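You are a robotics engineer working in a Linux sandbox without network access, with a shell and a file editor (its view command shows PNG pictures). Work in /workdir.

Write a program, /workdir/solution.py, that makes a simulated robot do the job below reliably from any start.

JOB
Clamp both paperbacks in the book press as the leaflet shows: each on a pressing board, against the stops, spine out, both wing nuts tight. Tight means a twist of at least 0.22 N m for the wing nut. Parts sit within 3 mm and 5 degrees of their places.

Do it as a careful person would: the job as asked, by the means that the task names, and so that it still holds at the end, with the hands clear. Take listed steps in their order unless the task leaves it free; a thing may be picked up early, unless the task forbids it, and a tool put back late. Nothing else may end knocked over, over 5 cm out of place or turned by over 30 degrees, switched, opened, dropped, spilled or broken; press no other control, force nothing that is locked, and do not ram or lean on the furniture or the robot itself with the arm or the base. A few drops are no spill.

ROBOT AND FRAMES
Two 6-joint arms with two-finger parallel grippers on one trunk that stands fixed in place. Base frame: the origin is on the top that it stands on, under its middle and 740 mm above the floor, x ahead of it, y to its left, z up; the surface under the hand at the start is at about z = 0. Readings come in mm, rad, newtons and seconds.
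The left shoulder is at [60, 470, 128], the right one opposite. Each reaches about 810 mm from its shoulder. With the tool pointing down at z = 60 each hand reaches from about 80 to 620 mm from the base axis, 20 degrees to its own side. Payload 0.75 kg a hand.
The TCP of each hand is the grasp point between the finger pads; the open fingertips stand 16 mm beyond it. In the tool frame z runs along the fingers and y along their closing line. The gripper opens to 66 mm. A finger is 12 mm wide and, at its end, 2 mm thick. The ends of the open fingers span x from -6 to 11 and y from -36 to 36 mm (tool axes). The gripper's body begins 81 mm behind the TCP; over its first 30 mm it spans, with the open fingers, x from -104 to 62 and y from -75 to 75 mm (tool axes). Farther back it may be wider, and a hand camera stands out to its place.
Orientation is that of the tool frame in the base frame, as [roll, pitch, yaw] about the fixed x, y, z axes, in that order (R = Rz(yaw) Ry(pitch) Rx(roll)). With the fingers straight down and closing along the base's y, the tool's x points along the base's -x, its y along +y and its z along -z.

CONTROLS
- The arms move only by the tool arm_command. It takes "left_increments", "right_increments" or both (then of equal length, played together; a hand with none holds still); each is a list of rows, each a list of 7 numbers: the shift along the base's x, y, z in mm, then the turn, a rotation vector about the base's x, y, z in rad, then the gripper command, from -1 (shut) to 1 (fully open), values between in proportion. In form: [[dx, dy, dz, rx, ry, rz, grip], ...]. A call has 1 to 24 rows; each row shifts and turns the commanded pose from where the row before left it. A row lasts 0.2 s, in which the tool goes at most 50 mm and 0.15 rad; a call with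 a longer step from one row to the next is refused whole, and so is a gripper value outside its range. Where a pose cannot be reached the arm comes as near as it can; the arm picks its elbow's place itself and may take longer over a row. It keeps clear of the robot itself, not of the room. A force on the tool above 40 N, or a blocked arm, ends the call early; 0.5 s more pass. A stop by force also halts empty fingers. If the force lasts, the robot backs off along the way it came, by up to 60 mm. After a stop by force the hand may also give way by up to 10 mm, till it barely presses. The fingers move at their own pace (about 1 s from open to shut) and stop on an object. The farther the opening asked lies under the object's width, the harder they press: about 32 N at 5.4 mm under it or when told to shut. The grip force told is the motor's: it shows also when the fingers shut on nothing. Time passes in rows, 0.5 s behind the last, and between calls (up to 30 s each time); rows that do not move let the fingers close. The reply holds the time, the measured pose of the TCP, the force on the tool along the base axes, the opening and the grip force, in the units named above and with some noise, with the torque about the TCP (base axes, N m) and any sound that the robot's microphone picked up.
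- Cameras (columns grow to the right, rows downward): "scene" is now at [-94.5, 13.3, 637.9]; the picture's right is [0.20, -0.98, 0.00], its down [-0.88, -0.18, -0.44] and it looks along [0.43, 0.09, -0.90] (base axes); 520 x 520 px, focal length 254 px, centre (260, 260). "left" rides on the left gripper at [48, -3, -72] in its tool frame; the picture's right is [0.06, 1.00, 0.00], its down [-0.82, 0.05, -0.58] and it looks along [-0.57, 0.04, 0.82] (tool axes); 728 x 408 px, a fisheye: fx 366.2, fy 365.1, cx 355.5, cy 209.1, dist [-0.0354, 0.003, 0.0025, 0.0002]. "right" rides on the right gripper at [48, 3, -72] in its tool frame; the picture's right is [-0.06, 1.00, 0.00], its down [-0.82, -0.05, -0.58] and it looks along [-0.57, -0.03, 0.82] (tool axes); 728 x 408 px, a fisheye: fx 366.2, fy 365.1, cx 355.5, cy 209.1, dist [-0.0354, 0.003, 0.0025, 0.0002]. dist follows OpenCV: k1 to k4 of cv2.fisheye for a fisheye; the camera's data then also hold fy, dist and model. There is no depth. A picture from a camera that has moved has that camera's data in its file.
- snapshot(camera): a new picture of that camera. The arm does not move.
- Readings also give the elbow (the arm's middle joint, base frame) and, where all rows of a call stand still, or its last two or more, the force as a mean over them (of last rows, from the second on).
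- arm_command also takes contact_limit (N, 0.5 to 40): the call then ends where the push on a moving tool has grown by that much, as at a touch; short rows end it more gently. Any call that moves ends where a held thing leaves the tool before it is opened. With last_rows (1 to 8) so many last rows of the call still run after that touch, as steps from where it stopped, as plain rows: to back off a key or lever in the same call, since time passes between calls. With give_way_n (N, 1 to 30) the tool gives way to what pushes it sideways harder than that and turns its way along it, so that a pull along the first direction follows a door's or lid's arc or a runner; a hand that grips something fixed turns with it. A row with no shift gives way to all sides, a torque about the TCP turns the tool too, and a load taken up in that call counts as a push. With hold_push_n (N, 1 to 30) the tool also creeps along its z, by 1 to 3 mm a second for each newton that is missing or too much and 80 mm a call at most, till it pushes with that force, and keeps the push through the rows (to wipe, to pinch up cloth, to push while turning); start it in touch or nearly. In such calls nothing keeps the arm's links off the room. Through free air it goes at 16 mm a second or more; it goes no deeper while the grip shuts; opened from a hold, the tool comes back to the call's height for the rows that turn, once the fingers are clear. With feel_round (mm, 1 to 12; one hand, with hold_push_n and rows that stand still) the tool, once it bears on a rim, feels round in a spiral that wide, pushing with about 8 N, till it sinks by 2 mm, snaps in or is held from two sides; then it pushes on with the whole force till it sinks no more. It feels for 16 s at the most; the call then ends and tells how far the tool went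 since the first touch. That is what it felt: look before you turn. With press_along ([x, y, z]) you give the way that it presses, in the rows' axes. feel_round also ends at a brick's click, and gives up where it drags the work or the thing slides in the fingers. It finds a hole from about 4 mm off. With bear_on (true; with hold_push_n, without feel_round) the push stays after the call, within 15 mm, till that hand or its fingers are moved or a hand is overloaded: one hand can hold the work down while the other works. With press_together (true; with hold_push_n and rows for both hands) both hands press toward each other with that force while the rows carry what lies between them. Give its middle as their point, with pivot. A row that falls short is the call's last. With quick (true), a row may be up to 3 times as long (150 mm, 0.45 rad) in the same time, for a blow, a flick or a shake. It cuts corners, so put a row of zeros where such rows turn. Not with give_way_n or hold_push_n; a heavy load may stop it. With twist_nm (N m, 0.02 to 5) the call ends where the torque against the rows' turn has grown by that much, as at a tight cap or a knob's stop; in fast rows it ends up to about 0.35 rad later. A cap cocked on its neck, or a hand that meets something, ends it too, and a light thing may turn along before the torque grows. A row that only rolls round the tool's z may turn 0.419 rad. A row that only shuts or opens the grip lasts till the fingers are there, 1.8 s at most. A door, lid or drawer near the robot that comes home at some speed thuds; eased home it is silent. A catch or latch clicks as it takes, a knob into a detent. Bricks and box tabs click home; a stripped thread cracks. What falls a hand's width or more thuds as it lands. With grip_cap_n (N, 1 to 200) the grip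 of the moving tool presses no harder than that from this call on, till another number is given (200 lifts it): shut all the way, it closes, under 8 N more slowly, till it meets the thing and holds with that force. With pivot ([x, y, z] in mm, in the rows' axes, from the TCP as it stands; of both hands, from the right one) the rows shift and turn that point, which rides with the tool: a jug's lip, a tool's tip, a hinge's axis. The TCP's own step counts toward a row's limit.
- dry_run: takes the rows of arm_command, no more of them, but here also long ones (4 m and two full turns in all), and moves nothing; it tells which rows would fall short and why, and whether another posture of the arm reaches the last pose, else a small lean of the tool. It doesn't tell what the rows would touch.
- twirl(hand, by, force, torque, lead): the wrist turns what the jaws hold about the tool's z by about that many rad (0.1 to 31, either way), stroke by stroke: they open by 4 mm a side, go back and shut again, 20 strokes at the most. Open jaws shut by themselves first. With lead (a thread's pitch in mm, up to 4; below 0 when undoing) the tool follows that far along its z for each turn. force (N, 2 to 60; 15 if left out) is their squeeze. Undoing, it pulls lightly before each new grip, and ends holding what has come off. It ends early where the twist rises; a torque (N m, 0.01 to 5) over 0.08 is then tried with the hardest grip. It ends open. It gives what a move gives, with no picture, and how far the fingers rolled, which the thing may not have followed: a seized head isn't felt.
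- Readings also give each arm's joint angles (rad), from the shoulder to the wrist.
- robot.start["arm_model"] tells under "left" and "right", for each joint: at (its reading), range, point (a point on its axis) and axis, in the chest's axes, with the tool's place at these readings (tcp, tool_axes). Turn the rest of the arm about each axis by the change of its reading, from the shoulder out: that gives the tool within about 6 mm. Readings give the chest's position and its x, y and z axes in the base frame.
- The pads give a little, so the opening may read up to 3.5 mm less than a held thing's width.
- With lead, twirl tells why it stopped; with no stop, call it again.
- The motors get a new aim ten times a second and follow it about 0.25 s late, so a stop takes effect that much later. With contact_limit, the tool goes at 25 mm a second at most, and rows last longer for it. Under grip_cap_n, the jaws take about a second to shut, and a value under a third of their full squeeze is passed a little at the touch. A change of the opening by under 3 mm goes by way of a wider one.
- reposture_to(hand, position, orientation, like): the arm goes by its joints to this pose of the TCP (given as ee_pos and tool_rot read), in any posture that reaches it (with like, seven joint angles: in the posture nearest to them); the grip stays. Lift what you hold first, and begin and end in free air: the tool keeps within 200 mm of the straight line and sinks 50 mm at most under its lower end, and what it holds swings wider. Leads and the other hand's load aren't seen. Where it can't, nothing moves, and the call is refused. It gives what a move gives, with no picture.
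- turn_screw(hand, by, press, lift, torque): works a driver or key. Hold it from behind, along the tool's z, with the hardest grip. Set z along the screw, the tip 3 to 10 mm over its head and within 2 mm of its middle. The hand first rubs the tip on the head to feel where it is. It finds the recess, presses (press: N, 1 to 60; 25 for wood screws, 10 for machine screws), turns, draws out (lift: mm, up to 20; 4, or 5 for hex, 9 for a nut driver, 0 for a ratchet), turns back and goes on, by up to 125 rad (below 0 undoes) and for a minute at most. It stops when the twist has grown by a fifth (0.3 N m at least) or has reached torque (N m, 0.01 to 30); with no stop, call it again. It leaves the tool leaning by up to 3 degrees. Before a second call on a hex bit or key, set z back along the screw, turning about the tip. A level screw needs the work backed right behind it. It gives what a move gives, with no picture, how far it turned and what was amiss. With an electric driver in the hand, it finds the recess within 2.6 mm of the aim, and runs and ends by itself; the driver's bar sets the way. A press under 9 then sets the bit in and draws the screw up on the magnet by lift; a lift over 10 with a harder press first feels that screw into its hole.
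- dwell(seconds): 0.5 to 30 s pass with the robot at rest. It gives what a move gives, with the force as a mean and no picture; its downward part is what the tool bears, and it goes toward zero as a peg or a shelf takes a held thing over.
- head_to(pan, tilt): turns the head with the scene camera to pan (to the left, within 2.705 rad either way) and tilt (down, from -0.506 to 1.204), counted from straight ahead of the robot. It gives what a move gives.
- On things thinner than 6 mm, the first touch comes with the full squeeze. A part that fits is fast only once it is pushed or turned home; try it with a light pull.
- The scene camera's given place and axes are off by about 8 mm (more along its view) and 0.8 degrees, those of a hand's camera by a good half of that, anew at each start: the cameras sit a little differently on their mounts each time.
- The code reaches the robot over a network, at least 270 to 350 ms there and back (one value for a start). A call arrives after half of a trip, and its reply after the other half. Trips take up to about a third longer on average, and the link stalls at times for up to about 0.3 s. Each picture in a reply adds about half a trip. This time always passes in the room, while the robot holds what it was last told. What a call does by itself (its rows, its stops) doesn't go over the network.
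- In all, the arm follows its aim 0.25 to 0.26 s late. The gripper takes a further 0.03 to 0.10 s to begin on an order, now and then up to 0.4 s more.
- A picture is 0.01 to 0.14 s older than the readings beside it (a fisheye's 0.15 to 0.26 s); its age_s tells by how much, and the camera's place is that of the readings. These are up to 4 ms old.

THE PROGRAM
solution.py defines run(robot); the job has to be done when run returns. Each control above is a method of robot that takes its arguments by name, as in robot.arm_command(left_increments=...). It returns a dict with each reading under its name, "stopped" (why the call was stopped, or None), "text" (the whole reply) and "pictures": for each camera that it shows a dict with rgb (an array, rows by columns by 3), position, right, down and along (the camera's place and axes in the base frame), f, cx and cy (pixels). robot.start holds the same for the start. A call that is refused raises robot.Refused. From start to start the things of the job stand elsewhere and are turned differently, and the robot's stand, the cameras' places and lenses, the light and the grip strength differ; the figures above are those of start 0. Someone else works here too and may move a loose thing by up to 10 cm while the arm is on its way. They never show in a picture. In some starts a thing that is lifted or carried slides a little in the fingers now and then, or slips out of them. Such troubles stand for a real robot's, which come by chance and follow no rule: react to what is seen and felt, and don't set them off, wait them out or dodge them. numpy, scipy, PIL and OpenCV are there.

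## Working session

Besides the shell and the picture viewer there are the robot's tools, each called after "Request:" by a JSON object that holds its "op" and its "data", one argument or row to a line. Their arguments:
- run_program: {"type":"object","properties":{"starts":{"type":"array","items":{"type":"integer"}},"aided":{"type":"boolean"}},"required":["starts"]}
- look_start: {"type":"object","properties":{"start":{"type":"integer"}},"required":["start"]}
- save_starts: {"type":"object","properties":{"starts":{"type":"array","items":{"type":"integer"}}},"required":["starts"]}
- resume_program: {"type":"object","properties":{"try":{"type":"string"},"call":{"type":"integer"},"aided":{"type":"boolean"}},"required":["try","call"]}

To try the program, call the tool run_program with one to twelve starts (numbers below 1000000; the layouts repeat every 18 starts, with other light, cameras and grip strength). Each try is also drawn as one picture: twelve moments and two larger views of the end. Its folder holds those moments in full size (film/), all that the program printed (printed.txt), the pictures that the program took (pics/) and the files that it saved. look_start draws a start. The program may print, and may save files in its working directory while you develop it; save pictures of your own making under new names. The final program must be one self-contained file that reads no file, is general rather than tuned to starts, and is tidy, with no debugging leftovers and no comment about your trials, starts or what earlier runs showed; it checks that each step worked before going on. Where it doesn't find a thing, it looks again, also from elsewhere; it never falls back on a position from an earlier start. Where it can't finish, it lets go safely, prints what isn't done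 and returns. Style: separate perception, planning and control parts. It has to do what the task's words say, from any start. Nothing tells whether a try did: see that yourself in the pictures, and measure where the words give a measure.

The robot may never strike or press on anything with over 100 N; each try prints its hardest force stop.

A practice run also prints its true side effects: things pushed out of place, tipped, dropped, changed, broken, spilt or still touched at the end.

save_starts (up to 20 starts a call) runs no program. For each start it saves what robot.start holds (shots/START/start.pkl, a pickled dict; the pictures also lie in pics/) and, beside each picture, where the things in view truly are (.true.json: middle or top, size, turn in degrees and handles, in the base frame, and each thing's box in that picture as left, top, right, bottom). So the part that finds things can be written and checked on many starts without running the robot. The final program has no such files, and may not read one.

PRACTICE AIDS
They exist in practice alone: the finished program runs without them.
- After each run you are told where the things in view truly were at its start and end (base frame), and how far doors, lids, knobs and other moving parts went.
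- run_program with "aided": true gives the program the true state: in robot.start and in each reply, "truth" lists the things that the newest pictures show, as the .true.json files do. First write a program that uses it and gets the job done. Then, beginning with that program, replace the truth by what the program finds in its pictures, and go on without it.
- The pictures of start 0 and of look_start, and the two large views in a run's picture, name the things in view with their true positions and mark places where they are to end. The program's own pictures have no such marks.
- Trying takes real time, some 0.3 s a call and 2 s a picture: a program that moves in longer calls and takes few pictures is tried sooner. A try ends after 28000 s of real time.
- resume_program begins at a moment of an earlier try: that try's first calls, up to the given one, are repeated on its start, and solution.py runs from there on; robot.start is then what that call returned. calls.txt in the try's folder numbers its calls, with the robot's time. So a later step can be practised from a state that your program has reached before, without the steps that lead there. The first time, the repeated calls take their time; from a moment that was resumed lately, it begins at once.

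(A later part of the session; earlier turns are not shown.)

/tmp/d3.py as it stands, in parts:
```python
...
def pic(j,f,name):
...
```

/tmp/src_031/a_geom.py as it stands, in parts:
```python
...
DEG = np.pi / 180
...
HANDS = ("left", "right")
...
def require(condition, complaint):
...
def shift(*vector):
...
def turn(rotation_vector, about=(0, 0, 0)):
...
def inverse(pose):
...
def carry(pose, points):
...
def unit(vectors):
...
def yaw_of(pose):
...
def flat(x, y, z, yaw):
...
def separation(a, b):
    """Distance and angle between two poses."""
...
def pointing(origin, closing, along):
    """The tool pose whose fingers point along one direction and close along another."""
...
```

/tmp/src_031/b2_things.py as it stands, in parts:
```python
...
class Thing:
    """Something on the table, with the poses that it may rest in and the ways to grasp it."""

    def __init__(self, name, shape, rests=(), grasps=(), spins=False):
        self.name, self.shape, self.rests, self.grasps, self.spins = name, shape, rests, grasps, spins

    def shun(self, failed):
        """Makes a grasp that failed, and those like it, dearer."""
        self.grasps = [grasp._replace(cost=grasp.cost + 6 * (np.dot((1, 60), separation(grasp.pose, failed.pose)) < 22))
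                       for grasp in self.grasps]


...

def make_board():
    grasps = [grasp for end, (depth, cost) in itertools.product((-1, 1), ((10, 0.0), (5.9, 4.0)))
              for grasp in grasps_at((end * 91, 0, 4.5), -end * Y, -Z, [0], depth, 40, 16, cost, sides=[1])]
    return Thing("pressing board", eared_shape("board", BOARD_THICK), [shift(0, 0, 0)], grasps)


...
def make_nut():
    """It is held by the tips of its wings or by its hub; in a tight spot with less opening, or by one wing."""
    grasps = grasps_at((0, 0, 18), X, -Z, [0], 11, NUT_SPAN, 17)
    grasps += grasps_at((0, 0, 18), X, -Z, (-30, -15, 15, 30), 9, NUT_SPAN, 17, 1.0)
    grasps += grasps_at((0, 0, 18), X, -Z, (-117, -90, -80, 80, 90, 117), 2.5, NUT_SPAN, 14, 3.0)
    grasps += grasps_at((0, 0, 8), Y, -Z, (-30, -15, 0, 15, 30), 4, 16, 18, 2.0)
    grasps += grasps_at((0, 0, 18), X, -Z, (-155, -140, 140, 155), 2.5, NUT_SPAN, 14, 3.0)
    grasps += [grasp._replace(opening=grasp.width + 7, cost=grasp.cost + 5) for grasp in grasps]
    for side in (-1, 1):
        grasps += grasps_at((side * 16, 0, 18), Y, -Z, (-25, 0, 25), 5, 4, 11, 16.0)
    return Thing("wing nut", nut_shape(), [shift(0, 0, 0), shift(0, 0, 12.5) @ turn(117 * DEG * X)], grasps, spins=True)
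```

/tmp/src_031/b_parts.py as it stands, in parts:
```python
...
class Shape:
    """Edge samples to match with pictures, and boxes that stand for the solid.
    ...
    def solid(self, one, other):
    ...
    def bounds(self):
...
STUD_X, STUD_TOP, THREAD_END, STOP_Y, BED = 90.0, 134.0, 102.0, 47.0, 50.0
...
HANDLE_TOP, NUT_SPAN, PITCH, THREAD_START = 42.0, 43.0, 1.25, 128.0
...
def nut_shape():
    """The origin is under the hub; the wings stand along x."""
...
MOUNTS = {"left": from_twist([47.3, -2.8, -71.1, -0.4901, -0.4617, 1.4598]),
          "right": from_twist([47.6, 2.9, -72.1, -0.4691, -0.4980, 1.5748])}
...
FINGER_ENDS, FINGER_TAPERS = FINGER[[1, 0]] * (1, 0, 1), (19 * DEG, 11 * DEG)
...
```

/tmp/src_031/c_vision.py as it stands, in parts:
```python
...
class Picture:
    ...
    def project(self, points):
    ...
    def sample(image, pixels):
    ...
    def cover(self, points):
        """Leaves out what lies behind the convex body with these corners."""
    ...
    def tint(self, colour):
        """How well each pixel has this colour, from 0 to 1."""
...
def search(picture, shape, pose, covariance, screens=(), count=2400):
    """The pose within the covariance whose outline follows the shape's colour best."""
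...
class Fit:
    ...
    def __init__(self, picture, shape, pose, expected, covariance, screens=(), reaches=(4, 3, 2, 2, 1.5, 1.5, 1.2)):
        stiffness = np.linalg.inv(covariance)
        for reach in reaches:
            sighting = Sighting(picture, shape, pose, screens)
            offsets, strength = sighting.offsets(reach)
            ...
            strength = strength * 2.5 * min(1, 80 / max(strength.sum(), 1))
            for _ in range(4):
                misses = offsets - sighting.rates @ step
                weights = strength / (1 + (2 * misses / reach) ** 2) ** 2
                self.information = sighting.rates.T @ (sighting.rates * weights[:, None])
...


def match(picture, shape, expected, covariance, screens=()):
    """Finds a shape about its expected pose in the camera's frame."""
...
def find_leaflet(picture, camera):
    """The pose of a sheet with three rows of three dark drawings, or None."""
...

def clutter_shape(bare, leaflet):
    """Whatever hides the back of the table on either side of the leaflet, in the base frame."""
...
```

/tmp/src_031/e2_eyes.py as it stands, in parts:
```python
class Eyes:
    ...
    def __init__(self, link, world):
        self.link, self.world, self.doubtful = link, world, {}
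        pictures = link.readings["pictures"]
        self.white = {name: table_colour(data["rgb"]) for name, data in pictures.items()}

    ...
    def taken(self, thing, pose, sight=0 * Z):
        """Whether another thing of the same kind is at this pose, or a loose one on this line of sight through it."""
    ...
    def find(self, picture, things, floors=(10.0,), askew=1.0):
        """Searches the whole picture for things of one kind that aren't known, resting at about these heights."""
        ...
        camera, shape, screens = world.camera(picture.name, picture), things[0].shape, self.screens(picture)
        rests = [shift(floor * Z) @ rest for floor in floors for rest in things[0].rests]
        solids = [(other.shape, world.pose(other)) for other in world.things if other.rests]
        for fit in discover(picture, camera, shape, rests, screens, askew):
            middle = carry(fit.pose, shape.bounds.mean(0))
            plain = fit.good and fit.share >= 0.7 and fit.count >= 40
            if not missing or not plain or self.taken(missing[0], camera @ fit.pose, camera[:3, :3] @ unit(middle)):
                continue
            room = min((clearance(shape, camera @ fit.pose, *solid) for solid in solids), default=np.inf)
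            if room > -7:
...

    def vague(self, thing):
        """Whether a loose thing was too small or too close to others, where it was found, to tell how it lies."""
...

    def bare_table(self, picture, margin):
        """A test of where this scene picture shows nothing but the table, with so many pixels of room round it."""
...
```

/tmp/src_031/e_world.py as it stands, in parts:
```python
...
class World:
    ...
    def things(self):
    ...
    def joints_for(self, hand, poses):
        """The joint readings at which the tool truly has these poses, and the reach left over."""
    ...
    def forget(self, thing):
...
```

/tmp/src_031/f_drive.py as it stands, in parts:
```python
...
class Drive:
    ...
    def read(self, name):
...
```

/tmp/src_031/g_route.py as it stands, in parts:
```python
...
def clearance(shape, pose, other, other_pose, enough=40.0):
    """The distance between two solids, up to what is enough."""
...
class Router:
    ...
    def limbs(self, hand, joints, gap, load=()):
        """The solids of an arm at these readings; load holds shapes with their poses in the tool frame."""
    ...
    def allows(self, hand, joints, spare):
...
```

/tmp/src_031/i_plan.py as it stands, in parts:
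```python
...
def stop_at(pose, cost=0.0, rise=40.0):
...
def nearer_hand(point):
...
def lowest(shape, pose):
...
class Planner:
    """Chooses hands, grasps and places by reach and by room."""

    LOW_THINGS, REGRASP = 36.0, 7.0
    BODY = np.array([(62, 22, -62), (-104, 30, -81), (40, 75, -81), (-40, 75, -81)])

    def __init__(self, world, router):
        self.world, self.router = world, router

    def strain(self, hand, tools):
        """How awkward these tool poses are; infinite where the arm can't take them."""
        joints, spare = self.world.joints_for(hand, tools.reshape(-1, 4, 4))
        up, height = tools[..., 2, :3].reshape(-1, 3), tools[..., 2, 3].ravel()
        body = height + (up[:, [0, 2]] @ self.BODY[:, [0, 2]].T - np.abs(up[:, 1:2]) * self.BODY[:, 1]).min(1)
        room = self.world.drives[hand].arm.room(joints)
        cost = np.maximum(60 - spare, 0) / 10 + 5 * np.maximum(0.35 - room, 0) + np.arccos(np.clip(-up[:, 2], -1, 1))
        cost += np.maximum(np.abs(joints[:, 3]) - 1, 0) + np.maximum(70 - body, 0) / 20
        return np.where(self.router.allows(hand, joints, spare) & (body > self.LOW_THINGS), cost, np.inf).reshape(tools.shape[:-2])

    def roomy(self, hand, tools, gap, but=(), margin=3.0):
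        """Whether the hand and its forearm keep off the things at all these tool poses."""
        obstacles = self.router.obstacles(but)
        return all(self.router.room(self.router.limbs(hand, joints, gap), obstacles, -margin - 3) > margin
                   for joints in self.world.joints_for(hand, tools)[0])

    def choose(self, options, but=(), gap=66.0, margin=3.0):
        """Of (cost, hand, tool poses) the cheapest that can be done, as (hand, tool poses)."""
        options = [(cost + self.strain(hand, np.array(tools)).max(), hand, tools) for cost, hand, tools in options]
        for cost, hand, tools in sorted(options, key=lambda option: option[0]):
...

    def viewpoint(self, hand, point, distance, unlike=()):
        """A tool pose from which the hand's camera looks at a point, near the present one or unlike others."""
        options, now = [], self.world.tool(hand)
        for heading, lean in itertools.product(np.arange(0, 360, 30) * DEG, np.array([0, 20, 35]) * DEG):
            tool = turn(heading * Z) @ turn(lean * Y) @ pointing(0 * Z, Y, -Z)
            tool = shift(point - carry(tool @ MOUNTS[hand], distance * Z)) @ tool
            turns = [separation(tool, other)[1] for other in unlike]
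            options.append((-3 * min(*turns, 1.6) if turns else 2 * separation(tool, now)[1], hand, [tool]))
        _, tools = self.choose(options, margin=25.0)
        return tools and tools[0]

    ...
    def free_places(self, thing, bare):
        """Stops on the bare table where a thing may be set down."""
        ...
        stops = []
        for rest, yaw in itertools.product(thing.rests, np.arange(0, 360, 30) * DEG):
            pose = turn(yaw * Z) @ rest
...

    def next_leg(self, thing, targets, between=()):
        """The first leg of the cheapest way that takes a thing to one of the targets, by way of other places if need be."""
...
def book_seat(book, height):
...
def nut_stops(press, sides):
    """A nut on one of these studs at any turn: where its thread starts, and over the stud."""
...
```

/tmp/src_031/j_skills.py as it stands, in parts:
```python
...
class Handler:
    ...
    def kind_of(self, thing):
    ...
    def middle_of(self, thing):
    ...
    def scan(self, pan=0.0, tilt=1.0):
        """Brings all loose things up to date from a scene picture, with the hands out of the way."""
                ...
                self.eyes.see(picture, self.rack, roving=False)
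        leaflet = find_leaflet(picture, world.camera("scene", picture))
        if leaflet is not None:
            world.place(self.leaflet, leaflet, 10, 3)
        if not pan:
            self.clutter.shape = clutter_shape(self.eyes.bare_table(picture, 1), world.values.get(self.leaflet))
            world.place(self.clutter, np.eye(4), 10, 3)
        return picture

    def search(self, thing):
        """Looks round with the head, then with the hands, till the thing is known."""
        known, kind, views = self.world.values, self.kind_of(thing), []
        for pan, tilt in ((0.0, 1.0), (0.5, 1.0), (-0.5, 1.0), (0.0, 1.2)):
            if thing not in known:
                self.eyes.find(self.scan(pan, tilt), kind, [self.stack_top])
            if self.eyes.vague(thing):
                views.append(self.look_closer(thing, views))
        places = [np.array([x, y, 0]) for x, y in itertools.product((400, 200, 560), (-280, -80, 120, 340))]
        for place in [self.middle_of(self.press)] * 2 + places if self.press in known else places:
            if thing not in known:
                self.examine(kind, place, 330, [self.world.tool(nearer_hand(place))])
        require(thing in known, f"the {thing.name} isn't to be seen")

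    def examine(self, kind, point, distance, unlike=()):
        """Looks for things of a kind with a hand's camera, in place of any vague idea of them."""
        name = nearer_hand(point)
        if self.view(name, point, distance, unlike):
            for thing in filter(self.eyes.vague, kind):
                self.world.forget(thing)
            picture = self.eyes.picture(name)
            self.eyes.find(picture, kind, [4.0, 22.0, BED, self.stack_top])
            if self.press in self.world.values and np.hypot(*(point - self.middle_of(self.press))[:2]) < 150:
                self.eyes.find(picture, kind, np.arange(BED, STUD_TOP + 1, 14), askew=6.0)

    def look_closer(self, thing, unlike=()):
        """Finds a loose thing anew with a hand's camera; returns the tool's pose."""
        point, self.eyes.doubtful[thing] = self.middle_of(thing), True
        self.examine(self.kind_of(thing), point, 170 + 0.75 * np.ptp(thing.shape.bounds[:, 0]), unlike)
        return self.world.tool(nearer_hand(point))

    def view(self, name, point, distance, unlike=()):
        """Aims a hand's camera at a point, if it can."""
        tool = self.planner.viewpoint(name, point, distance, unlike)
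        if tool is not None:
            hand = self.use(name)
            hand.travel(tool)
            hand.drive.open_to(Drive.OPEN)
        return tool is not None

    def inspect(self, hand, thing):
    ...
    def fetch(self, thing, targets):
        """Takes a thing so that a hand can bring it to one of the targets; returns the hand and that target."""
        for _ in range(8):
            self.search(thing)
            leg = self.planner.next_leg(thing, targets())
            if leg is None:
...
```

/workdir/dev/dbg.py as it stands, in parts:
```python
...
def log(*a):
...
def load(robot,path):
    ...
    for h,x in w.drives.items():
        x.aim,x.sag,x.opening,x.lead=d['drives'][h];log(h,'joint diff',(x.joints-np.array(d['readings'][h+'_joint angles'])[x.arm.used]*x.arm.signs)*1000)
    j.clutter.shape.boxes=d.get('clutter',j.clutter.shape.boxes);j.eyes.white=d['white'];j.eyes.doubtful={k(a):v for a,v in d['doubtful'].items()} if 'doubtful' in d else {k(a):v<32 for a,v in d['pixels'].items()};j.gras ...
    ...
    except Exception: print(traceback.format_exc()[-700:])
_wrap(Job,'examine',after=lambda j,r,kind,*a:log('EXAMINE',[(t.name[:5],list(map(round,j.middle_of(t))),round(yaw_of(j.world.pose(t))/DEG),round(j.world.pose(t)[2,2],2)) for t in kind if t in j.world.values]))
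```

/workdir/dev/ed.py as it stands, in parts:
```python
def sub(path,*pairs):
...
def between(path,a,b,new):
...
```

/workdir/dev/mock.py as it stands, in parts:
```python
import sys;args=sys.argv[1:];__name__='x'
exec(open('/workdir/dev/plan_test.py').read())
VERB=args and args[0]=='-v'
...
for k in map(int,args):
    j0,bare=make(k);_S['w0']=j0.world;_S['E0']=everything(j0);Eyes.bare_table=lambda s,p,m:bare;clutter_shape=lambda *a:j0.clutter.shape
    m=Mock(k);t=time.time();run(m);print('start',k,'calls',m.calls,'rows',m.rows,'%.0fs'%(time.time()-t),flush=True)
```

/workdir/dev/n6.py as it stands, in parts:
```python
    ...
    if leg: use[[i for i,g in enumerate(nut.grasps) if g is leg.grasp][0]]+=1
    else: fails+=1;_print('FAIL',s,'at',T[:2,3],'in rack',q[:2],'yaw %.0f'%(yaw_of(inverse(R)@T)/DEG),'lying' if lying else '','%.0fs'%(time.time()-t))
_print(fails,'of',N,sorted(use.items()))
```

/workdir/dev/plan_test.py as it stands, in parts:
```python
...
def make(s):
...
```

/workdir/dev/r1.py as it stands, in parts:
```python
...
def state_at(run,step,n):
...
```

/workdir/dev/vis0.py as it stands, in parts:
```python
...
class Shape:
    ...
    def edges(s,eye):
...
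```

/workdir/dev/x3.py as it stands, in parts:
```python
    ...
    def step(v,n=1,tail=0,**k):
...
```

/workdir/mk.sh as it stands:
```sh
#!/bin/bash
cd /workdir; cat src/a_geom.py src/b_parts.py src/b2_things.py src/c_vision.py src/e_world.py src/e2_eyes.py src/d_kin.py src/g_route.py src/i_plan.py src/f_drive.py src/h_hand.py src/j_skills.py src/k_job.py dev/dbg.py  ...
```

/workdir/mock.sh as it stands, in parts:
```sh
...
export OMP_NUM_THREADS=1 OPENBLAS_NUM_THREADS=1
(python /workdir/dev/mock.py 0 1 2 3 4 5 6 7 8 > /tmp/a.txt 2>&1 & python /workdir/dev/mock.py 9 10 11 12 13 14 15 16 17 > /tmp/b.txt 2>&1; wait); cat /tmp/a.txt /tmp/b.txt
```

```bash
cd /workdir && cat > /tmp/e1.py <<'E'
exec(open('/workdir/dev/ed.py').read())
sub('src/b2_things.py',
'''    """Something on the table, with the poses that it may rest in and the ways to grasp it."""

    def __init__(self, name, shape, rests=(), grasps=(), spins=False):
        self.name, self.shape, self.rests, self.grasps, self.spins = name, shape, rests, grasps, spins
''','''    """Something on the table, with the ways to grasp it.

    Its rests are the poses that it may lie in, the two steadiest first; its tumbles those in which it may lean on something.
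    """

    def __init__(self, name, shape, rests=(), grasps=(), tumbles=(), spins=False):
        self.name, self.shape, self.grasps, self.spins = name, shape, grasps, spins
        self.rests, self.tumbles = list(rests), list(tumbles)
''',
'''def make_board():''','''def toppled(shape, tilt, roll):
    """The pose of a shape on the table that is rolled about its own z and then tilted, both in degrees."""
    pose = turn(tilt * DEG * X) @ turn(roll * DEG * Z)
    return shift(-carry(pose, shape.edges[:, :3])[:, 2].min() * Z) @ pose


def make_board():''',
'''(-30, -15, 15, 30), 9, NUT_SPAN''','''(-42, -30, -15, 15, 30, 42), 9, NUT_SPAN''',
'''(-30, -15, 0, 15, 30), 4, 16, 18, 2.0)''','''(-42, -30, -15, 0, 15, 30, 42), 4, 16, 18, 2.0)''',
'''    return Thing("wing nut", nut_shape(), [shift(0, 0, 0), shift(0, 0, 12.5) @ turn(117 * DEG * X)], grasps, spins=True)
''','''    shape = nut_shape()
    rests = [shift(0, 0, 0)] + [toppled(shape, *angles) for angles in ((117, 0), (90, -16), (90, 16))]
    tumbles = [toppled(shape, tilt, roll) for tilt in range(25, 180, 30) for roll in range(-60, 91, 30)]
    return Thing("wing nut", shape, rests, grasps, tumbles, spins=True)
''')
between('src/c_vision.py','def clutter_shape',None,'''def clutter_shape(picture, camera, bare, leaflet):
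    """The wall, which meets the table in a dark line, and whatever stands before it beside the leaflet, in the base frame."""
    shape, depths = Shape(), np.arange(520, 801, 10)
    strips = [y for y in range(-690, 700, 30) if leaflet is None or abs(y - leaflet[1, 3]) > 280]
    points = np.array([np.outer(depths, X) + y * Y for y in strips])
    lines = cv2.morphologyEx(np.float32(picture.colours[..., 2]), cv2.MORPH_BLACKHAT, np.ones((9, 1)))
    darkness = (bare(points) * picture.sample(lines, picture.project(carry(inverse(camera), points)))).sum(0)
    wall = depths[(darkness * (depths > 660)).argmax()] - 20
    shape.solid((wall, -700, 0), (wall + 40, 700, 500))
    for y, free in zip(strips, bare(points) & (depths < wall)):
        shape.solid((depths[free].max(initial=510) + 5, y - 15, 0), (wall + 40, y + 15, 105))
    return shape


''')
sub('src/e2_eyes.py',
'''        self.link, self.world, self.doubtful = link, world, {}
''','''        self.link, self.world = link, world
        self.doubtful, self.refuted = {}, collections.defaultdict(list)
''',
'''        rests = [shift(floor * Z) @ rest for floor in floors for rest in things[0].rests]
''','''        rests = [shift(floor * Z) @ rest for floor in floors for rest in things[0].rests + things[0].tumbles * (askew > 1)]
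        refuted = self.refuted[things[0].name] * (picture.name == "scene")
''',
'''            plain = fit.good and fit.share >= 0.7 and fit.count >= 40
            if not missing or not plain or self.taken(missing[0], camera @ fit.pose, camera[:3, :3] @ unit(middle)):
                continue
''','''            sight, plain = camera[:3, :3] @ unit(middle), fit.good and fit.share >= 0.7 and fit.count >= 40
            plain &= all(np.linalg.norm(np.cross(point - camera[:3, 3], sight)) > 25 for point in refuted)
            if not missing or not plain or self.taken(missing[0], camera @ fit.pose, sight):
                continue
''')
between('src/e2_eyes.py','    def bare_table',None,'''    def bare_table(self, picture, margin, but=()):
        """A test of where this scene picture shows nothing but the table and these things, with so many pixels round it."""
        camera = inverse(self.world.camera("scene", picture))
        bare = cv2.medianBlur(np.uint8(picture.tint("table") > 0.3), 3)
        for thing in but:
            outline = cv2.convexHull(np.int32(picture.project(carry(camera @ self.world.pose(thing), thing.shape.hull))))
            cv2.polylines(cv2.fillConvexPoly(bare, outline, 1), [outline], True, 1, 5)
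        bare = cv2.erode(cv2.morphologyEx(bare, cv2.MORPH_OPEN, np.ones((9, 9))), np.ones((2 * margin + 1,) * 2))
        bare[[0, -1]] = bare[:, [0, -1]] = 0

        def test(points):
            pixels = np.clip(picture.project(carry(camera, points)) + 0.5, 0, np.subtract(bare.shape[::-1], 1)).astype(int)
            return bare[pixels[..., 1], pixels[..., 0]] > 0

        return test


''')
between('src/i_plan.py','    LOW_THINGS, REGRASP','    def roomy','''    LOW_THINGS, REGRASP = 36.0, 7.0
    BODY = np.array([(x, side * y, z) for x, y, z in ((62, 22, -62), (-104, 30, -81), (40, 75, -81), (-40, 75, -81)) for side in (-1, 1)])

    def __init__(self, world, router):
        self.world, self.router = world, router
        self.bare = lambda points: np.zeros(points.shape[:-1], bool)

    def strain(self, hand, tools):
        """How awkward these tool poses are; infinite where the arm can't take them.

        The hand's body comes down among the low things only where the table was seen to be bare.
        """
        layout, tools = tools.shape[:-2], tools.reshape(-1, 4, 4)
        joints, spare = self.world.joints_for(hand, tools)
        body = tools[:, 2, 3] + (tools[:, 2, :3] @ self.BODY.T).min(1)
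        allowed = self.router.allows(hand, joints, spare) & (body > 15)
        low = allowed & (body < self.LOW_THINGS)
        corners = tools[low, None, :3, 3] + self.BODY @ tools[low, :3, :3].transpose(0, 2, 1)
        allowed[low] = (self.bare(corners * (1, 1, 0)) | (corners[..., 2] > self.LOW_THINGS)).all(1)
        room = self.world.drives[hand].arm.room(joints)
        cost = np.maximum(60 - spare, 0) / 10 + 5 * np.maximum(0.35 - room, 0) + np.arccos(np.clip(-tools[:, 2, 2], -1, 1))
        cost += np.maximum(np.abs(joints[:, 3]) - 1, 0) + np.maximum(70 - body, 0) / 20 + 8 * low
        return np.where(allowed, cost, np.inf).reshape(layout)

''')
sub('src/i_plan.py',
'''        for heading, lean in itertools.product(np.arange(0, 360, 30) * DEG, np.array([0, 20, 35]) * DEG):
            tool = turn(heading * Z) @ turn(lean * Y) @ pointing(0 * Z, Y, -Z)
            tool = shift(point - carry(tool @ MOUNTS[hand], distance * Z)) @ tool
            turns = [separation(tool, other)[1] for other in unlike]
            options.append((-3 * min(*turns, 1.6) if turns else 2 * separation(tool, now)[1], hand, [tool]))
''','''        for heading, lean, farther in itertools.product(range(0, 360, 30), (0, 20, 35, -12, -24), (1.0, 1.4)):
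            tool = turn(heading * DEG * Z) @ turn(lean * DEG * Y) @ pointing(0 * Z, Y, -Z)
            tool = shift(point - carry(tool @ MOUNTS[hand], farther * distance * Z)) @ tool
            turns = [separation(tool, other)[1] for other in unlike]
            cost = -3 * min(*turns, 1.6) if turns else 2 * separation(tool, now)[1]
            options.append((cost + 12 * (lean < 0) + 12 * (farther > 1), hand, [tool]))
''',
'''itertools.product(thing.rests, np.arange(0, 360, 30) * DEG)''','''itertools.product(thing.rests[:2], np.arange(0, 360, 30) * DEG)''')
sub('src/j_skills.py',
'''        leaflet = find_leaflet(picture, world.camera("scene", picture))
''','''        camera = world.camera("scene", picture)
        leaflet = find_leaflet(picture, camera)
''',
'''            self.clutter.shape = clutter_shape(self.eyes.bare_table(picture, 1), world.values.get(self.leaflet))
            world.place(self.clutter, np.eye(4), 10, 3)
''','''            nuts = [nut for nut in self.nuts if nut in world.values and not self.eyes.vague(nut)]
            self.clutter.shape = clutter_shape(picture, camera, self.eyes.bare_table(picture, 1, nuts), world.values.get(self.leaflet))
            world.place(self.clutter, np.eye(4), 10, 3)
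            self.planner.bare = self.eyes.bare_table(picture, 3, nuts)
''')
between('src/j_skills.py','    def search(self, thing):','    def view(self','''    def search(self, thing):
        """Looks round with the head, then with the hands, till the thing is known."""
        for pan, tilt in ((0.0, 1.0), (0.5, 1.0), (-0.5, 1.0), (0.0, 1.2)):
            if not self.confirm(thing):
                self.eyes.find(self.scan(pan, tilt), self.kind_of(thing), [self.stack_top])
        places = [np.array([x, y, 0]) for x, y in itertools.product((400, 200, 560, 40), (-280, -80, 120, 340))]
        round_press = [self.middle_of(self.press)] * 2 if self.press in self.world.values else []
        for place in round_press + self.eyes.refuted[thing.name][::-1] + places:
            if not self.confirm(thing):
                self.examine(thing, place, 330, [self.world.tool(nearer_hand(place))])
        require(self.confirm(thing), f"the {thing.name} isn't to be seen")

    def confirm(self, thing):
        """Tells whether a thing is known, after closer looks if it was only vaguely seen."""
        for _ in range(3):
            if self.eyes.vague(thing):
                self.look_closer(thing)
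        return thing in self.world.values

    def look_closer(self, thing):
        """Finds a loose thing anew with a hand's camera. Where two looks show none, the scene camera is no more believed."""
        point, views, self.eyes.doubtful[thing] = self.middle_of(thing), [], True
        for _ in range(2):
            self.examine(thing, point, 170 + 0.75 * np.ptp(thing.shape.bounds[:, 0]), views)
            if thing in self.world.values and not self.eyes.vague(thing):
                return
            views.append(self.world.tool(nearer_hand(point)))
        self.eyes.refuted[thing.name].append(point)

    def examine(self, thing, point, distance, unlike=()):
        """Looks for a thing with a hand's camera, in place of any vague idea of its kind; it may lie askew on something."""
        name, kind = nearer_hand(point), self.kind_of(thing)
        aimed = self.view(name, point, distance, unlike)
        for other in filter(self.eyes.vague, kind):
            self.world.forget(other)
        if aimed:
            picture = self.eyes.picture(name)
            self.eyes.find(picture, kind, [4.0, 22.0, BED, self.stack_top])
            by_press = self.press in self.world.values and np.hypot(*(point - self.middle_of(self.press))[:2]) < 150
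            self.eyes.find(picture, [thing], np.arange(8, STUD_TOP + 1 if by_press else 30, 14), askew=6.0)

''')
sub('src/k_job.py','''        for _ in range(4):
            try:
                step()''','''        for _ in range(8):
            try:
                step()''')
sub('dev/dbg.py',"after=lambda j,r,kind,*a:log('EXAMINE',[(t.name[:5],list(map(round,j.middle_of(t))),round(yaw_of(j.world.pose(t))/DEG),round(j.world.pose(t)[2,2],2)) for t in kind if t in j.world.values])",
"after=lambda j,r,th,pt,*a:log('EXAMINE',pt,[(t.name[:5],list(map(round,j.middle_of(t))),round(yaw_of(j.world.pose(t))/DEG),'%.2f %.2f'%tuple(j.world.pose(t)[2,[0,2]])) for t in j.kind_of(th) if t in j.world.values])")
sub('dev/mock.py','Eyes.bare_table=lambda s,p,m:bare','Eyes.bare_table=lambda s,p,m,b=():bare')
E
python /tmp/e1.py && ./mk.sh && cat > /tmp/d5.py <<'E'
exec(open('/tmp/d3.py').read().split("for n,f,name")[0])
for n,f,name in ((559,'606_left','left'),(565,'612_left','left'),(571,'618_left','left'),(577,'624_left','left'),(454,'500_right','right'),(459,'505_right','right'),(465,'511_right','right'),(471,'517_right','right'),(484,'530_right','right')):
  for mode in (0,1):
    j=state_at('031_start77',7,n);_S['job']=j;p=pic(j,'/workdir/runs/031_start77/pics/%s.png'%f,name);t=time.time()
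    nut=j.nuts[1];j.world.forget(nut)
    if mode: nut.rests=nut.rests[:2];j.eyes.find(p,[nut],[8,22],askew=6.)
    else: j.eyes.find(p,j.nuts,[4,22,BED,121])
    _print(n,mode,'%.1fs'%(time.time()-t),nut in j.world.values and (j.world.pose(nut)[:3,3].round(),np.array2string(j.world.pose(nut)[2,:3],precision=2),j.eyes.vague(nut)))
_print([r[2,3] for r in make_nut().rests])
E
python /tmp/d5.py 2>&1 | tail -30
```

```text
559 0 6.4s (array([ 89., 150.,  12.]), '[-0.32  0.94 -0.06]', False)
559 1 18.6s (array([ 99., 151.,  -3.]), '[-0.52  0.63  0.58]', False)
565 0 6.6s (array([ 86., 152.,   6.]), '[-0.28  0.96 -0.02]', False)
565 1 19.3s (array([ 88., 151.,   8.]), '[-0.3   0.95 -0.02]', False)
571 0 6.9s (array([ 90., 150.,   9.]), '[-0.31  0.95  0.03]', False)
571 1 20.1s (array([ 90., 148.,   7.]), '[-0.38  0.92  0.03]', False)
577 0 6.7s (array([ 87., 150.,   6.]), '[-0.25  0.97  0.02]', False)
577 1 18.5s (array([ 88., 150.,   6.]), '[-0.26  0.97  0.03]', False)
454 0 6.3s (array([ 396., -358.,    4.]), '[-0.26  0.97 -0.03]', False)
454 1 15.6s (array([ 396., -358.,    5.]), '[-0.26  0.96 -0.07]', False)
459 0 6.6s (array([ 393., -355.,    8.]), '[-0.23  0.97  0.03]', False)
459 1 14.9s (array([ 393., -356.,    8.]), '[-0.25  0.97  0.03]', False)
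465 0 6.9s False
465 1 17.9s False
471 0 5.0s (array([ 395., -355.,    7.]), '[-0.26  0.97  0.01]', False)
471 1 14.5s (array([ 395., -356.,    7.]), '[-0.26  0.97  0.01]', False)
484 0 4.4s (array([ 394., -355.,    7.]), '[-0.25  0.97  0.02]', False)
484 1 14.2s (array([ 394., -355.,    5.]), '[-0.2   0.98  0.07]', False)
[np.float64(0.0), np.float64(12.677785042125857), np.float64(8.008718331400226), np.float64(8.008718331400226)]
```

```bash
cd /workdir && cat > dev/cover.py <<'E'
import sys;args=sys.argv[1:];__name__='x'
exec(open('/workdir/dev/plan_test.py').read())
def stacked(s):
    j,bare=make(s);w=j.world;h=BED
    for b,k in zip(j.boards,j.books):
        w.place(b,flat(0,0,h,0),1,1,j.press);h+=9;w.place(k,book_seat(k,h),1,1,j.press);h+=np.ptp(k.shape.bounds[:,2])
    w.place(j.platen,flat(0,0,h,0),1,1,j.press)
    wall=685 if s in(0,14) else 730
    j.clutter.shape=Shape();end=-385 if s in(0,5,17) else -435 if s in(6,9) else -335
    for a,b in(((wall-100,end-60,0),(740,end+45,105)),((wall-130,end-200,0),(740,end-60,105)),((wall-100,420,0),(740,530,105)),((wall-130,530,0),(740,670,105)),((wall,-700,0),(wall+40,700,500))): j.clutter.shape.solid(a,b)
    j.planner.bare=bare
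    for h,d in w.drives.items(): j.link.readings[h+'_joint angles']=list(np.insert(w.joints_for(h,j.hands[h].home)[0]*d.arm.signs,2,0))
    return j,bare
rng=np.random.default_rng(int(args[0]));t0=time.time()
while time.time()-t0<float(args[1]):
    s=int(rng.integers(18));j,bare=stacked(s);w=j.world;k=int(rng.integers(2));nut=j.nuts[k];p0=w.pose(nut)[:3,3]
    if args[2]=='far' and p0[0]<480: continue
    a=rng.uniform(0,2*np.pi);p=p0+rng.uniform(50,100)*np.array([np.cos(a),np.sin(a),0]);rest=rng.choice([0,0,1,2,3])
    q=carry(inverse(w.pose(j.rack)),p);inside=min(120-abs(q[0]),140-abs(q[1]))
    if abs(inside)<20: continue
    w.forget(nut);T=flat(p[0],p[1],8*(inside>0),rng.uniform(0,7))@nut.rests[rest]
    if min(clearance(nut.shape,T,o.shape,w.pose(o)) for o in w.things)<2: continue
    w.place(nut,T,1,1);tg=nut_stops(w.pose(j.press),[-1,1]);t=time.time()
    view=j.planner.viewpoint(nearer_hand(p),j.middle_of(nut),202) is not None
    legs=[]
    for _ in range(4):
        leg=j.planner.next_leg(nut,tg)
        if leg is None:
            pl=j.planner.free_places(nut,bare);H=w.pose(j.platen)
            pl+=[stop_at(H@flat(x,0,HANDLE_TOP,yaw),2*Planner.REGRASP,24) for x in(-35,0,35) for yaw in np.arange(0,360,15)*DEG]
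            leg=j.planner.next_leg(nut,tg,pl)
        if leg is None: legs.append(None);break
        legs.append('%s%d c%.0f'%(leg.hand[0],[g is leg.grasp for g in nut.grasps].index(True),leg.grasp.cost))
        if leg.final: break
        w.place(nut,leg.stop.poses[0],1,1)
    _print('FAIL' if None in legs or not view else 'ok  ',s,p[:2].round(),'rest',rest,'yaw %.0f'%(yaw_of(T)/DEG),'rack' if inside>0 else '','view',view,legs,'%.0fs'%(time.time()-t),flush=True)
E
(timeout 500 python dev/cover.py 1 400 far > /tmp/c1.txt 2>&1 &) ; timeout 500 python dev/cover.py 2 400 all > /tmp/c2.txt 2>&1; sleep 15; grep -c ok /tmp/c1.txt /tmp/c2.txt; grep -v "^ok" /tmp/c1.txt /tmp/c2.txt | cut -c1-150 | head -50
```

```text
/tmp/c1.txt:77
/tmp/c2.txt:114
/tmp/c1.txt:FAIL 3 [ 619. -179.] rest 0 yaw -93  view True [None] 9s
/tmp/c1.txt:FAIL 4 [ 594. -117.] rest 2 yaw 60  view True [None] 9s
/tmp/c1.txt:FAIL 5 [ 608. -243.] rest 3 yaw 75  view True [None] 10s
/tmp/c1.txt:FAIL 4 [ 694. -220.] rest 0 yaw -50  view True [None] 9s
/tmp/c1.txt:FAIL 17 [ 549. -245.] rest 3 yaw -111  view True [None] 10s
/tmp/c1.txt:FAIL 4 [ 697. -229.] rest 0 yaw -125  view True [None] 10s
/tmp/c1.txt:FAIL 4 [ 570. -263.] rest 2 yaw 79  view True [None] 9s
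/tmp/c1.txt:FAIL 4 [ 534. -158.] rest 2 yaw 89  view True [None] 8s
/tmp/c1.txt:FAIL 11 [ 610. -274.] rest 3 yaw 39  view True [None] 7s
/tmp/c1.txt:FAIL 3 [ 617. -175.] rest 0 yaw 175  view True [None] 7s
/tmp/c1.txt:FAIL 11 [ 524. -277.] rest 2 yaw 19  view True [None] 7s
/tmp/c1.txt:FAIL 4 [ 604. -279.] rest 1 yaw -159  view True [None] 8s
/tmp/c1.txt:FAIL 4 [ 693. -250.] rest 0 yaw 71  view True [None] 7s
/tmp/c1.txt:FAIL 4 [ 628. -110.] rest 3 yaw 81  view True [None] 7s
/tmp/c1.txt:FAIL 13 [ 559. -160.] rest 3 yaw -142  view True [None] 7s
/tmp/c1.txt:FAIL 11 [ 601. -280.] rest 1 yaw 14  view True [None] 6s
/tmp/c1.txt:FAIL 11 [ 569. -264.] rest 3 yaw 174  view True [None] 7s
/tmp/c1.txt:FAIL 4 [ 586. -145.] rest 3 yaw 128  view True [None] 7s
/tmp/c1.txt:FAIL 4 [ 626. -112.] rest 2 yaw -39  view True [None] 7s
/tmp/c1.txt:FAIL 2 [ 563. -129.] rest 0 yaw 25  view True [None] 6s
/tmp/c1.txt:FAIL 17 [ 558. -264.] rest 3 yaw -124  view True [None] 6s
/tmp/c1.txt:FAIL 13 [ 581. -211.] rest 3 yaw 114  view True [None] 7s
/tmp/c1.txt:FAIL 3 [ 628. -168.] rest 2 yaw -97  view True [None] 6s
/tmp/c1.txt:FAIL 5 [ 612. -304.] rest 1 yaw -172  view True [None] 8s
/tmp/c1.txt:FAIL 4 [ 550. -148.] rest 3 yaw -135  view True [None] 7s
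/tmp/c1.txt:FAIL 3 [ 582. -132.] rest 0 yaw 127  view True [None] 6s
/tmp/c1.txt:FAIL 17 [ 529. -228.] rest 3 yaw -7  view True [None] 7s
/tmp/c1.txt:FAIL 5 [ 605. -283.] rest 2 yaw -29  view True [None] 8s
/tmp/c1.txt:FAIL 3 [ 626. -259.] rest 1 yaw 91  view True [None] 6s
/tmp/c1.txt:FAIL 4 [ 611. -150.] rest 1 yaw -110  view True [None] 6s
/tmp/c2.txt:FAIL 2 [ 416. -153.] rest 2 yaw 28 rack view True [None] 8s
/tmp/c2.txt:FAIL 4 [ 654. -262.] rest 2 yaw -123  view True [None] 8s
/tmp/c2.txt:FAIL 0 [ 455. -263.] rest 3 yaw -164  view True [None] 7s
/tmp/c2.txt:FAIL 8 [ 530. -230.] rest 3 yaw -51  view True [None] 12s
/tmp/c2.txt:FAIL 4 [ 617. -254.] rest 0 yaw -79  view True [None] 10s
/tmp/c2.txt:FAIL 4 [ 646. -133.] rest 0 yaw 73  view True [None] 9s
/tmp/c2.txt:FAIL 15 [ 539. -203.] rest 3 yaw 175  view True [None] 11s
/tmp/c2.txt:FAIL 3 [ 605. -176.] rest 2 yaw 64  view True [None] 10s
/tmp/c2.txt:FAIL 8 [ 447. -184.] rest 1 yaw -71 rack view True [None] 8s
/tmp/c2.txt:FAIL 3 [ 344. -214.] rest 3 yaw -126 rack view True [None] 8s
/tmp/c2.txt:FAIL 13 [ 570. -168.] rest 2 yaw 40  view True [None] 9s
/tmp/c2.txt:FAIL 13 [ 548. -293.] rest 3 yaw 177  view True [None] 7s
/tmp/c2.txt:FAIL 9 [ 539. -405.] rest 2 yaw 33  view True [None] 8s
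/tmp/c2.txt:FAIL 2 [ 559. -245.] rest 2 yaw 28  view True [None] 6s
/tmp/c2.txt:FAIL 4 [ 598. -260.] rest 2 yaw -97  view True [None] 7s
/tmp/c2.txt:FAIL 2 [ 578. -151.] rest 1 yaw -89  view True [None] 6s
/tmp/c2.txt:FAIL 3 [ 629. -243.] rest 0 yaw 97  view True [None] 6s
/tmp/c2.txt:FAIL 5 [ 603. -309.] rest 3 yaw -17  view True [None] 8s
/tmp/c2.txt:FAIL 16 [ 284. -167.] rest 3 yaw -145 rack view True [None] 7s
/tmp/c2.txt:FAIL 9 [ 555. -340.] rest 3 yaw 103  view True [None] 7s
```

```bash
cd /workdir && cat > dev/why.py <<'E'
exec(open('/workdir/dev/cover.py').read().split('rng=')[0])
import re
for l in [l for f in args for l in open(f) if l.startswith('FAIL')]:
    m=re.match(r'FAIL (\d+) \[ *(\S+) +(\S+)\] rest (\d) yaw (\S+) (rack)?',l);s,x,y,rest,yaw=int(m[1]),float(m[2]),float(m[3]),int(m[4]),float(m[5])
    j,bare=stacked(s);w=j.world;nut=min(j.nuts,key=lambda n:abs(np.hypot(*(w.pose(n)[:2,3]-(x,y)))-75));R=nut.rests[rest]
    T=flat(x,y,8*bool(m[6]),yaw*DEG-yaw_of(R))@R;w.place(nut,T,1,1);st=stop_at(T);why=collections.Counter();best=[]
    for hand in HANDS:
      for i,g in enumerate(nut.grasps):
        tools=np.concatenate([st.poses@g.pose,[T@g.pose@shift(-30*Z)]]);q,sp=w.joints_for(hand,tools)
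        body=(tools[:,2,3]+(tools[:,2,:3]@Planner.BODY.T).min(1)).min();tips=tools[0,2,3]+(tools[0,2,:3]@FINGER_ENDS.T).min()
        if body<15 or sp.min()<0: continue
        r='tips' if tips<=8*bool(m[6])-2.5 else 'reach' if sp.min()<=24 else 'joint' if not j.router.allows(hand,q,sp).all() else 'bare' if not np.isfinite(j.planner.strain(hand,tools)).all() else None
        if not r:
            L=[j.router.limbs(hand,qq,g.opening) for qq in q[:3]]
            c=min([(min(clearance(*a,o.shape,w.pose(o)) for x in L for a in x),o.name[:5]) for o in w.things if o is not nut]+[(min(lowest(*a) for x in L for a in x)+2.5,'table')])
            r='ok' if c[0]>-.5 else c[1];best.append((round(c[0],1),c[1]))
        why[r]+=1
    _print(s,x,y,'rest',rest,'yaw',yaw,dict(why),max(best,default=''),'leaf y %.0f'%w.pose(j.leaflet)[1,3])
E
python dev/why.py /tmp/c1.txt /tmp/c2.txt 2>&1 | sed 's/np.float64//g' | cut -c1-170
```

```text
3 619.0 -179.0 rest 0 yaw -93.0 {'reach': 10, 'leafl': 6, 'clutt': 2} ((-6.8), 'leafl') leaf y 102
4 594.0 -117.0 rest 2 yaw 60.0 {}  leaf y 143
5 608.0 -243.0 rest 3 yaw 75.0 {'table': 2, 'reach': 4, 'bare': 2} ((-2.9), 'table') leaf y 57
4 694.0 -220.0 rest 0 yaw -50.0 {'reach': 4, 'clutt': 2} ((-43.3), 'clutt') leaf y 143
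17 549.0 -245.0 rest 3 yaw -111.0 {'reach': 4, 'leafl': 4} ((-17.0), 'leafl') leaf y 43
4 697.0 -229.0 rest 0 yaw -125.0 {'reach': 2, 'clutt': 2} ((-44.5), 'clutt') leaf y 143
4 570.0 -263.0 rest 2 yaw 79.0 {'table': 2, 'bare': 2} ((-2.9), 'table') leaf y 143
4 534.0 -158.0 rest 2 yaw 89.0 {'table': 2, 'bare': 2} ((-2.9), 'table') leaf y 143
11 610.0 -274.0 rest 3 yaw 39.0 {'table': 2, 'clutt': 8, 'bare': 2} ((-2.9), 'table') leaf y 159
3 617.0 -175.0 rest 0 yaw 175.0 {'clutt': 2, 'reach': 9, 'bare': 2, 'leafl': 7} ((-7.6), 'clutt') leaf y 102
11 524.0 -277.0 rest 2 yaw 19.0 {'table': 4, 'clutt': 8} ((-2.9), 'table') leaf y 159
4 604.0 -279.0 rest 1 yaw -159.0 {'reach': 18}  leaf y 143
4 693.0 -250.0 rest 0 yaw 71.0 {'clutt': 2, 'reach': 6} ((-8.4), 'clutt') leaf y 143
4 628.0 -110.0 rest 3 yaw 81.0 {'reach': 4}  leaf y 143
13 559.0 -160.0 rest 3 yaw -142.0 {}  leaf y 164
11 601.0 -280.0 rest 1 yaw 14.0 {'reach': 18}  leaf y 159
11 569.0 -264.0 rest 3 yaw 174.0 {'clutt': 4} ((-26.9), 'clutt') leaf y 159
4 586.0 -145.0 rest 3 yaw 128.0 {'table': 4} ((-2.9), 'table') leaf y 143
4 626.0 -112.0 rest 2 yaw -39.0 {}  leaf y 143
2 563.0 -129.0 rest 0 yaw 25.0 {'bare': 4, 'leafl': 10} ((-2.0), 'leafl') leaf y 101
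17 558.0 -264.0 rest 3 yaw -124.0 {'reach': 4, 'leafl': 4} ((-20.7), 'leafl') leaf y 43
13 581.0 -211.0 rest 3 yaw 114.0 {'table': 1, 'bare': 2, 'clutt': 1} ((-3.6), 'clutt') leaf y 164
3 628.0 -168.0 rest 2 yaw -97.0 {'table': 4} ((-1.4), 'table') leaf y 102
5 612.0 -304.0 rest 1 yaw -172.0 {'reach': 4, 'clutt': 6} ((-23.0), 'clutt') leaf y 57
4 550.0 -148.0 rest 3 yaw -135.0 {}  leaf y 143
3 582.0 -132.0 rest 0 yaw 127.0 {'bare': 2, 'leafl': 2, 'reach': 2, 'joint': 4} ((-16.7), 'leafl') leaf y 102
17 529.0 -228.0 rest 3 yaw -7.0 {'leafl': 2, 'parts': 8, 'bare': 2} ((-2.3), 'parts') leaf y 43
5 605.0 -283.0 rest 2 yaw -29.0 {'reach': 4}  leaf y 57
3 626.0 -259.0 rest 1 yaw 91.0 {'clutt': 6} ((-12.5), 'clutt') leaf y 102
4 611.0 -150.0 rest 1 yaw -110.0 {'leafl': 2, 'bare': 4, 'reach': 2} ((-16.8), 'leafl') leaf y 143
2 416.0 -153.0 rest 2 yaw 28.0 {'parts': 12} ((-1.0), 'parts') leaf y 101
4 654.0 -262.0 rest 2 yaw -123.0 {'reach': 4, 'clutt': 4} ((-6.7), 'clutt') leaf y 143
0 455.0 -263.0 rest 3 yaw -164.0 {'leafl': 10, 'table': 2} ((-3.3), 'table') leaf y -6
8 530.0 -230.0 rest 3 yaw -51.0 {'joint': 4, 'table': 1, 'parts': 3} ((-1.9), 'parts') leaf y 114
4 617.0 -254.0 rest 0 yaw -79.0 {'clutt': 9, 'reach': 14, 'ok': 1} ((-0.4), 'clutt') leaf y 143
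4 646.0 -133.0 rest 0 yaw 73.0 {'reach': 4}  leaf y 143
15 539.0 -203.0 rest 3 yaw 175.0 {'table': 4} ((-2.9), 'table') leaf y 133
3 605.0 -176.0 rest 2 yaw 64.0 {}  leaf y 102
8 447.0 -184.0 rest 1 yaw -71.0 {'parts': 14, 'bare': 2} ((-1.7), 'parts') leaf y 114
3 344.0 -214.0 rest 3 yaw -126.0 {'parts': 12} ((-1.8), 'parts') leaf y 102
13 570.0 -168.0 rest 2 yaw 40.0 {}  leaf y 164
13 548.0 -293.0 rest 3 yaw 177.0 {'clutt': 4, 'reach': 4} ((-17.9), 'clutt') leaf y 164
9 539.0 -405.0 rest 2 yaw 33.0 {'table': 2, 'clutt': 8, 'bare': 2} ((-2.9), 'table') leaf y 100
2 559.0 -245.0 rest 2 yaw 28.0 {}  leaf y 101
4 598.0 -260.0 rest 2 yaw -97.0 {'clutt': 6, 'table': 2} ((-1.5), 'table') leaf y 143
2 578.0 -151.0 rest 1 yaw -89.0 {'leafl': 4, 'bare': 4} ((-10.9), 'leafl') leaf y 101
3 629.0 -243.0 rest 0 yaw 97.0 {'clutt': 10, 'reach': 6} ((-3.5), 'clutt') leaf y 102
5 603.0 -309.0 rest 3 yaw -17.0 {'reach': 4, 'clutt': 8} ((-3.4), 'clutt') leaf y 57
16 284.0 -167.0 rest 3 yaw -145.0 {'parts': 12} ((-2.0), 'parts') leaf y 79
9 555.0 -340.0 rest 3 yaw 103.0 {'table': 2, 'clutt': 2, 'reach': 4, 'joint': 2, 'bare': 2} ((-2.9), 'table') leaf y 100
3 646.0 -256.0 rest 0 yaw 19.0 {'clutt': 6, 'reach': 2, 'joint': 6} ((-9.9), 'clutt') leaf y 102
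17 393.0 -288.0 rest 3 yaw -1.0 {'parts': 8, 'wing ': 4} ((-0.8), 'parts') leaf y 43
17 534.0 -262.0 rest 2 yaw 69.0 {'leafl': 2, 'reach': 4, 'bare': 2} ((-6.3), 'leafl') leaf y 43
0 461.0 -247.0 rest 1 yaw 144.0 {'leafl': 10, 'reach': 2, 'bare': 2} ((-1.1), 'leafl') leaf y -6
8 368.0 -202.0 rest 3 yaw -86.0 {'parts': 12} ((-1.9), 'parts') leaf y 114
10 335.0 -164.0 rest 3 yaw 108.0 {'joint': 8, 'parts': 4} ((-1.5), 'parts') leaf y 232
3 590.0 -287.0 rest 3 yaw 150.0 {'clutt': 4} ((-31.4), 'clutt') leaf y 102
8 544.0 -271.0 rest 2 yaw 2.0 {'reach': 4, 'clutt': 4} ((-20.2), 'clutt') leaf y 114
16 453.0 -184.0 rest 2 yaw 55.0 {'parts': 4, 'leafl': 8} ((-1.4), 'leafl') leaf y 79
```

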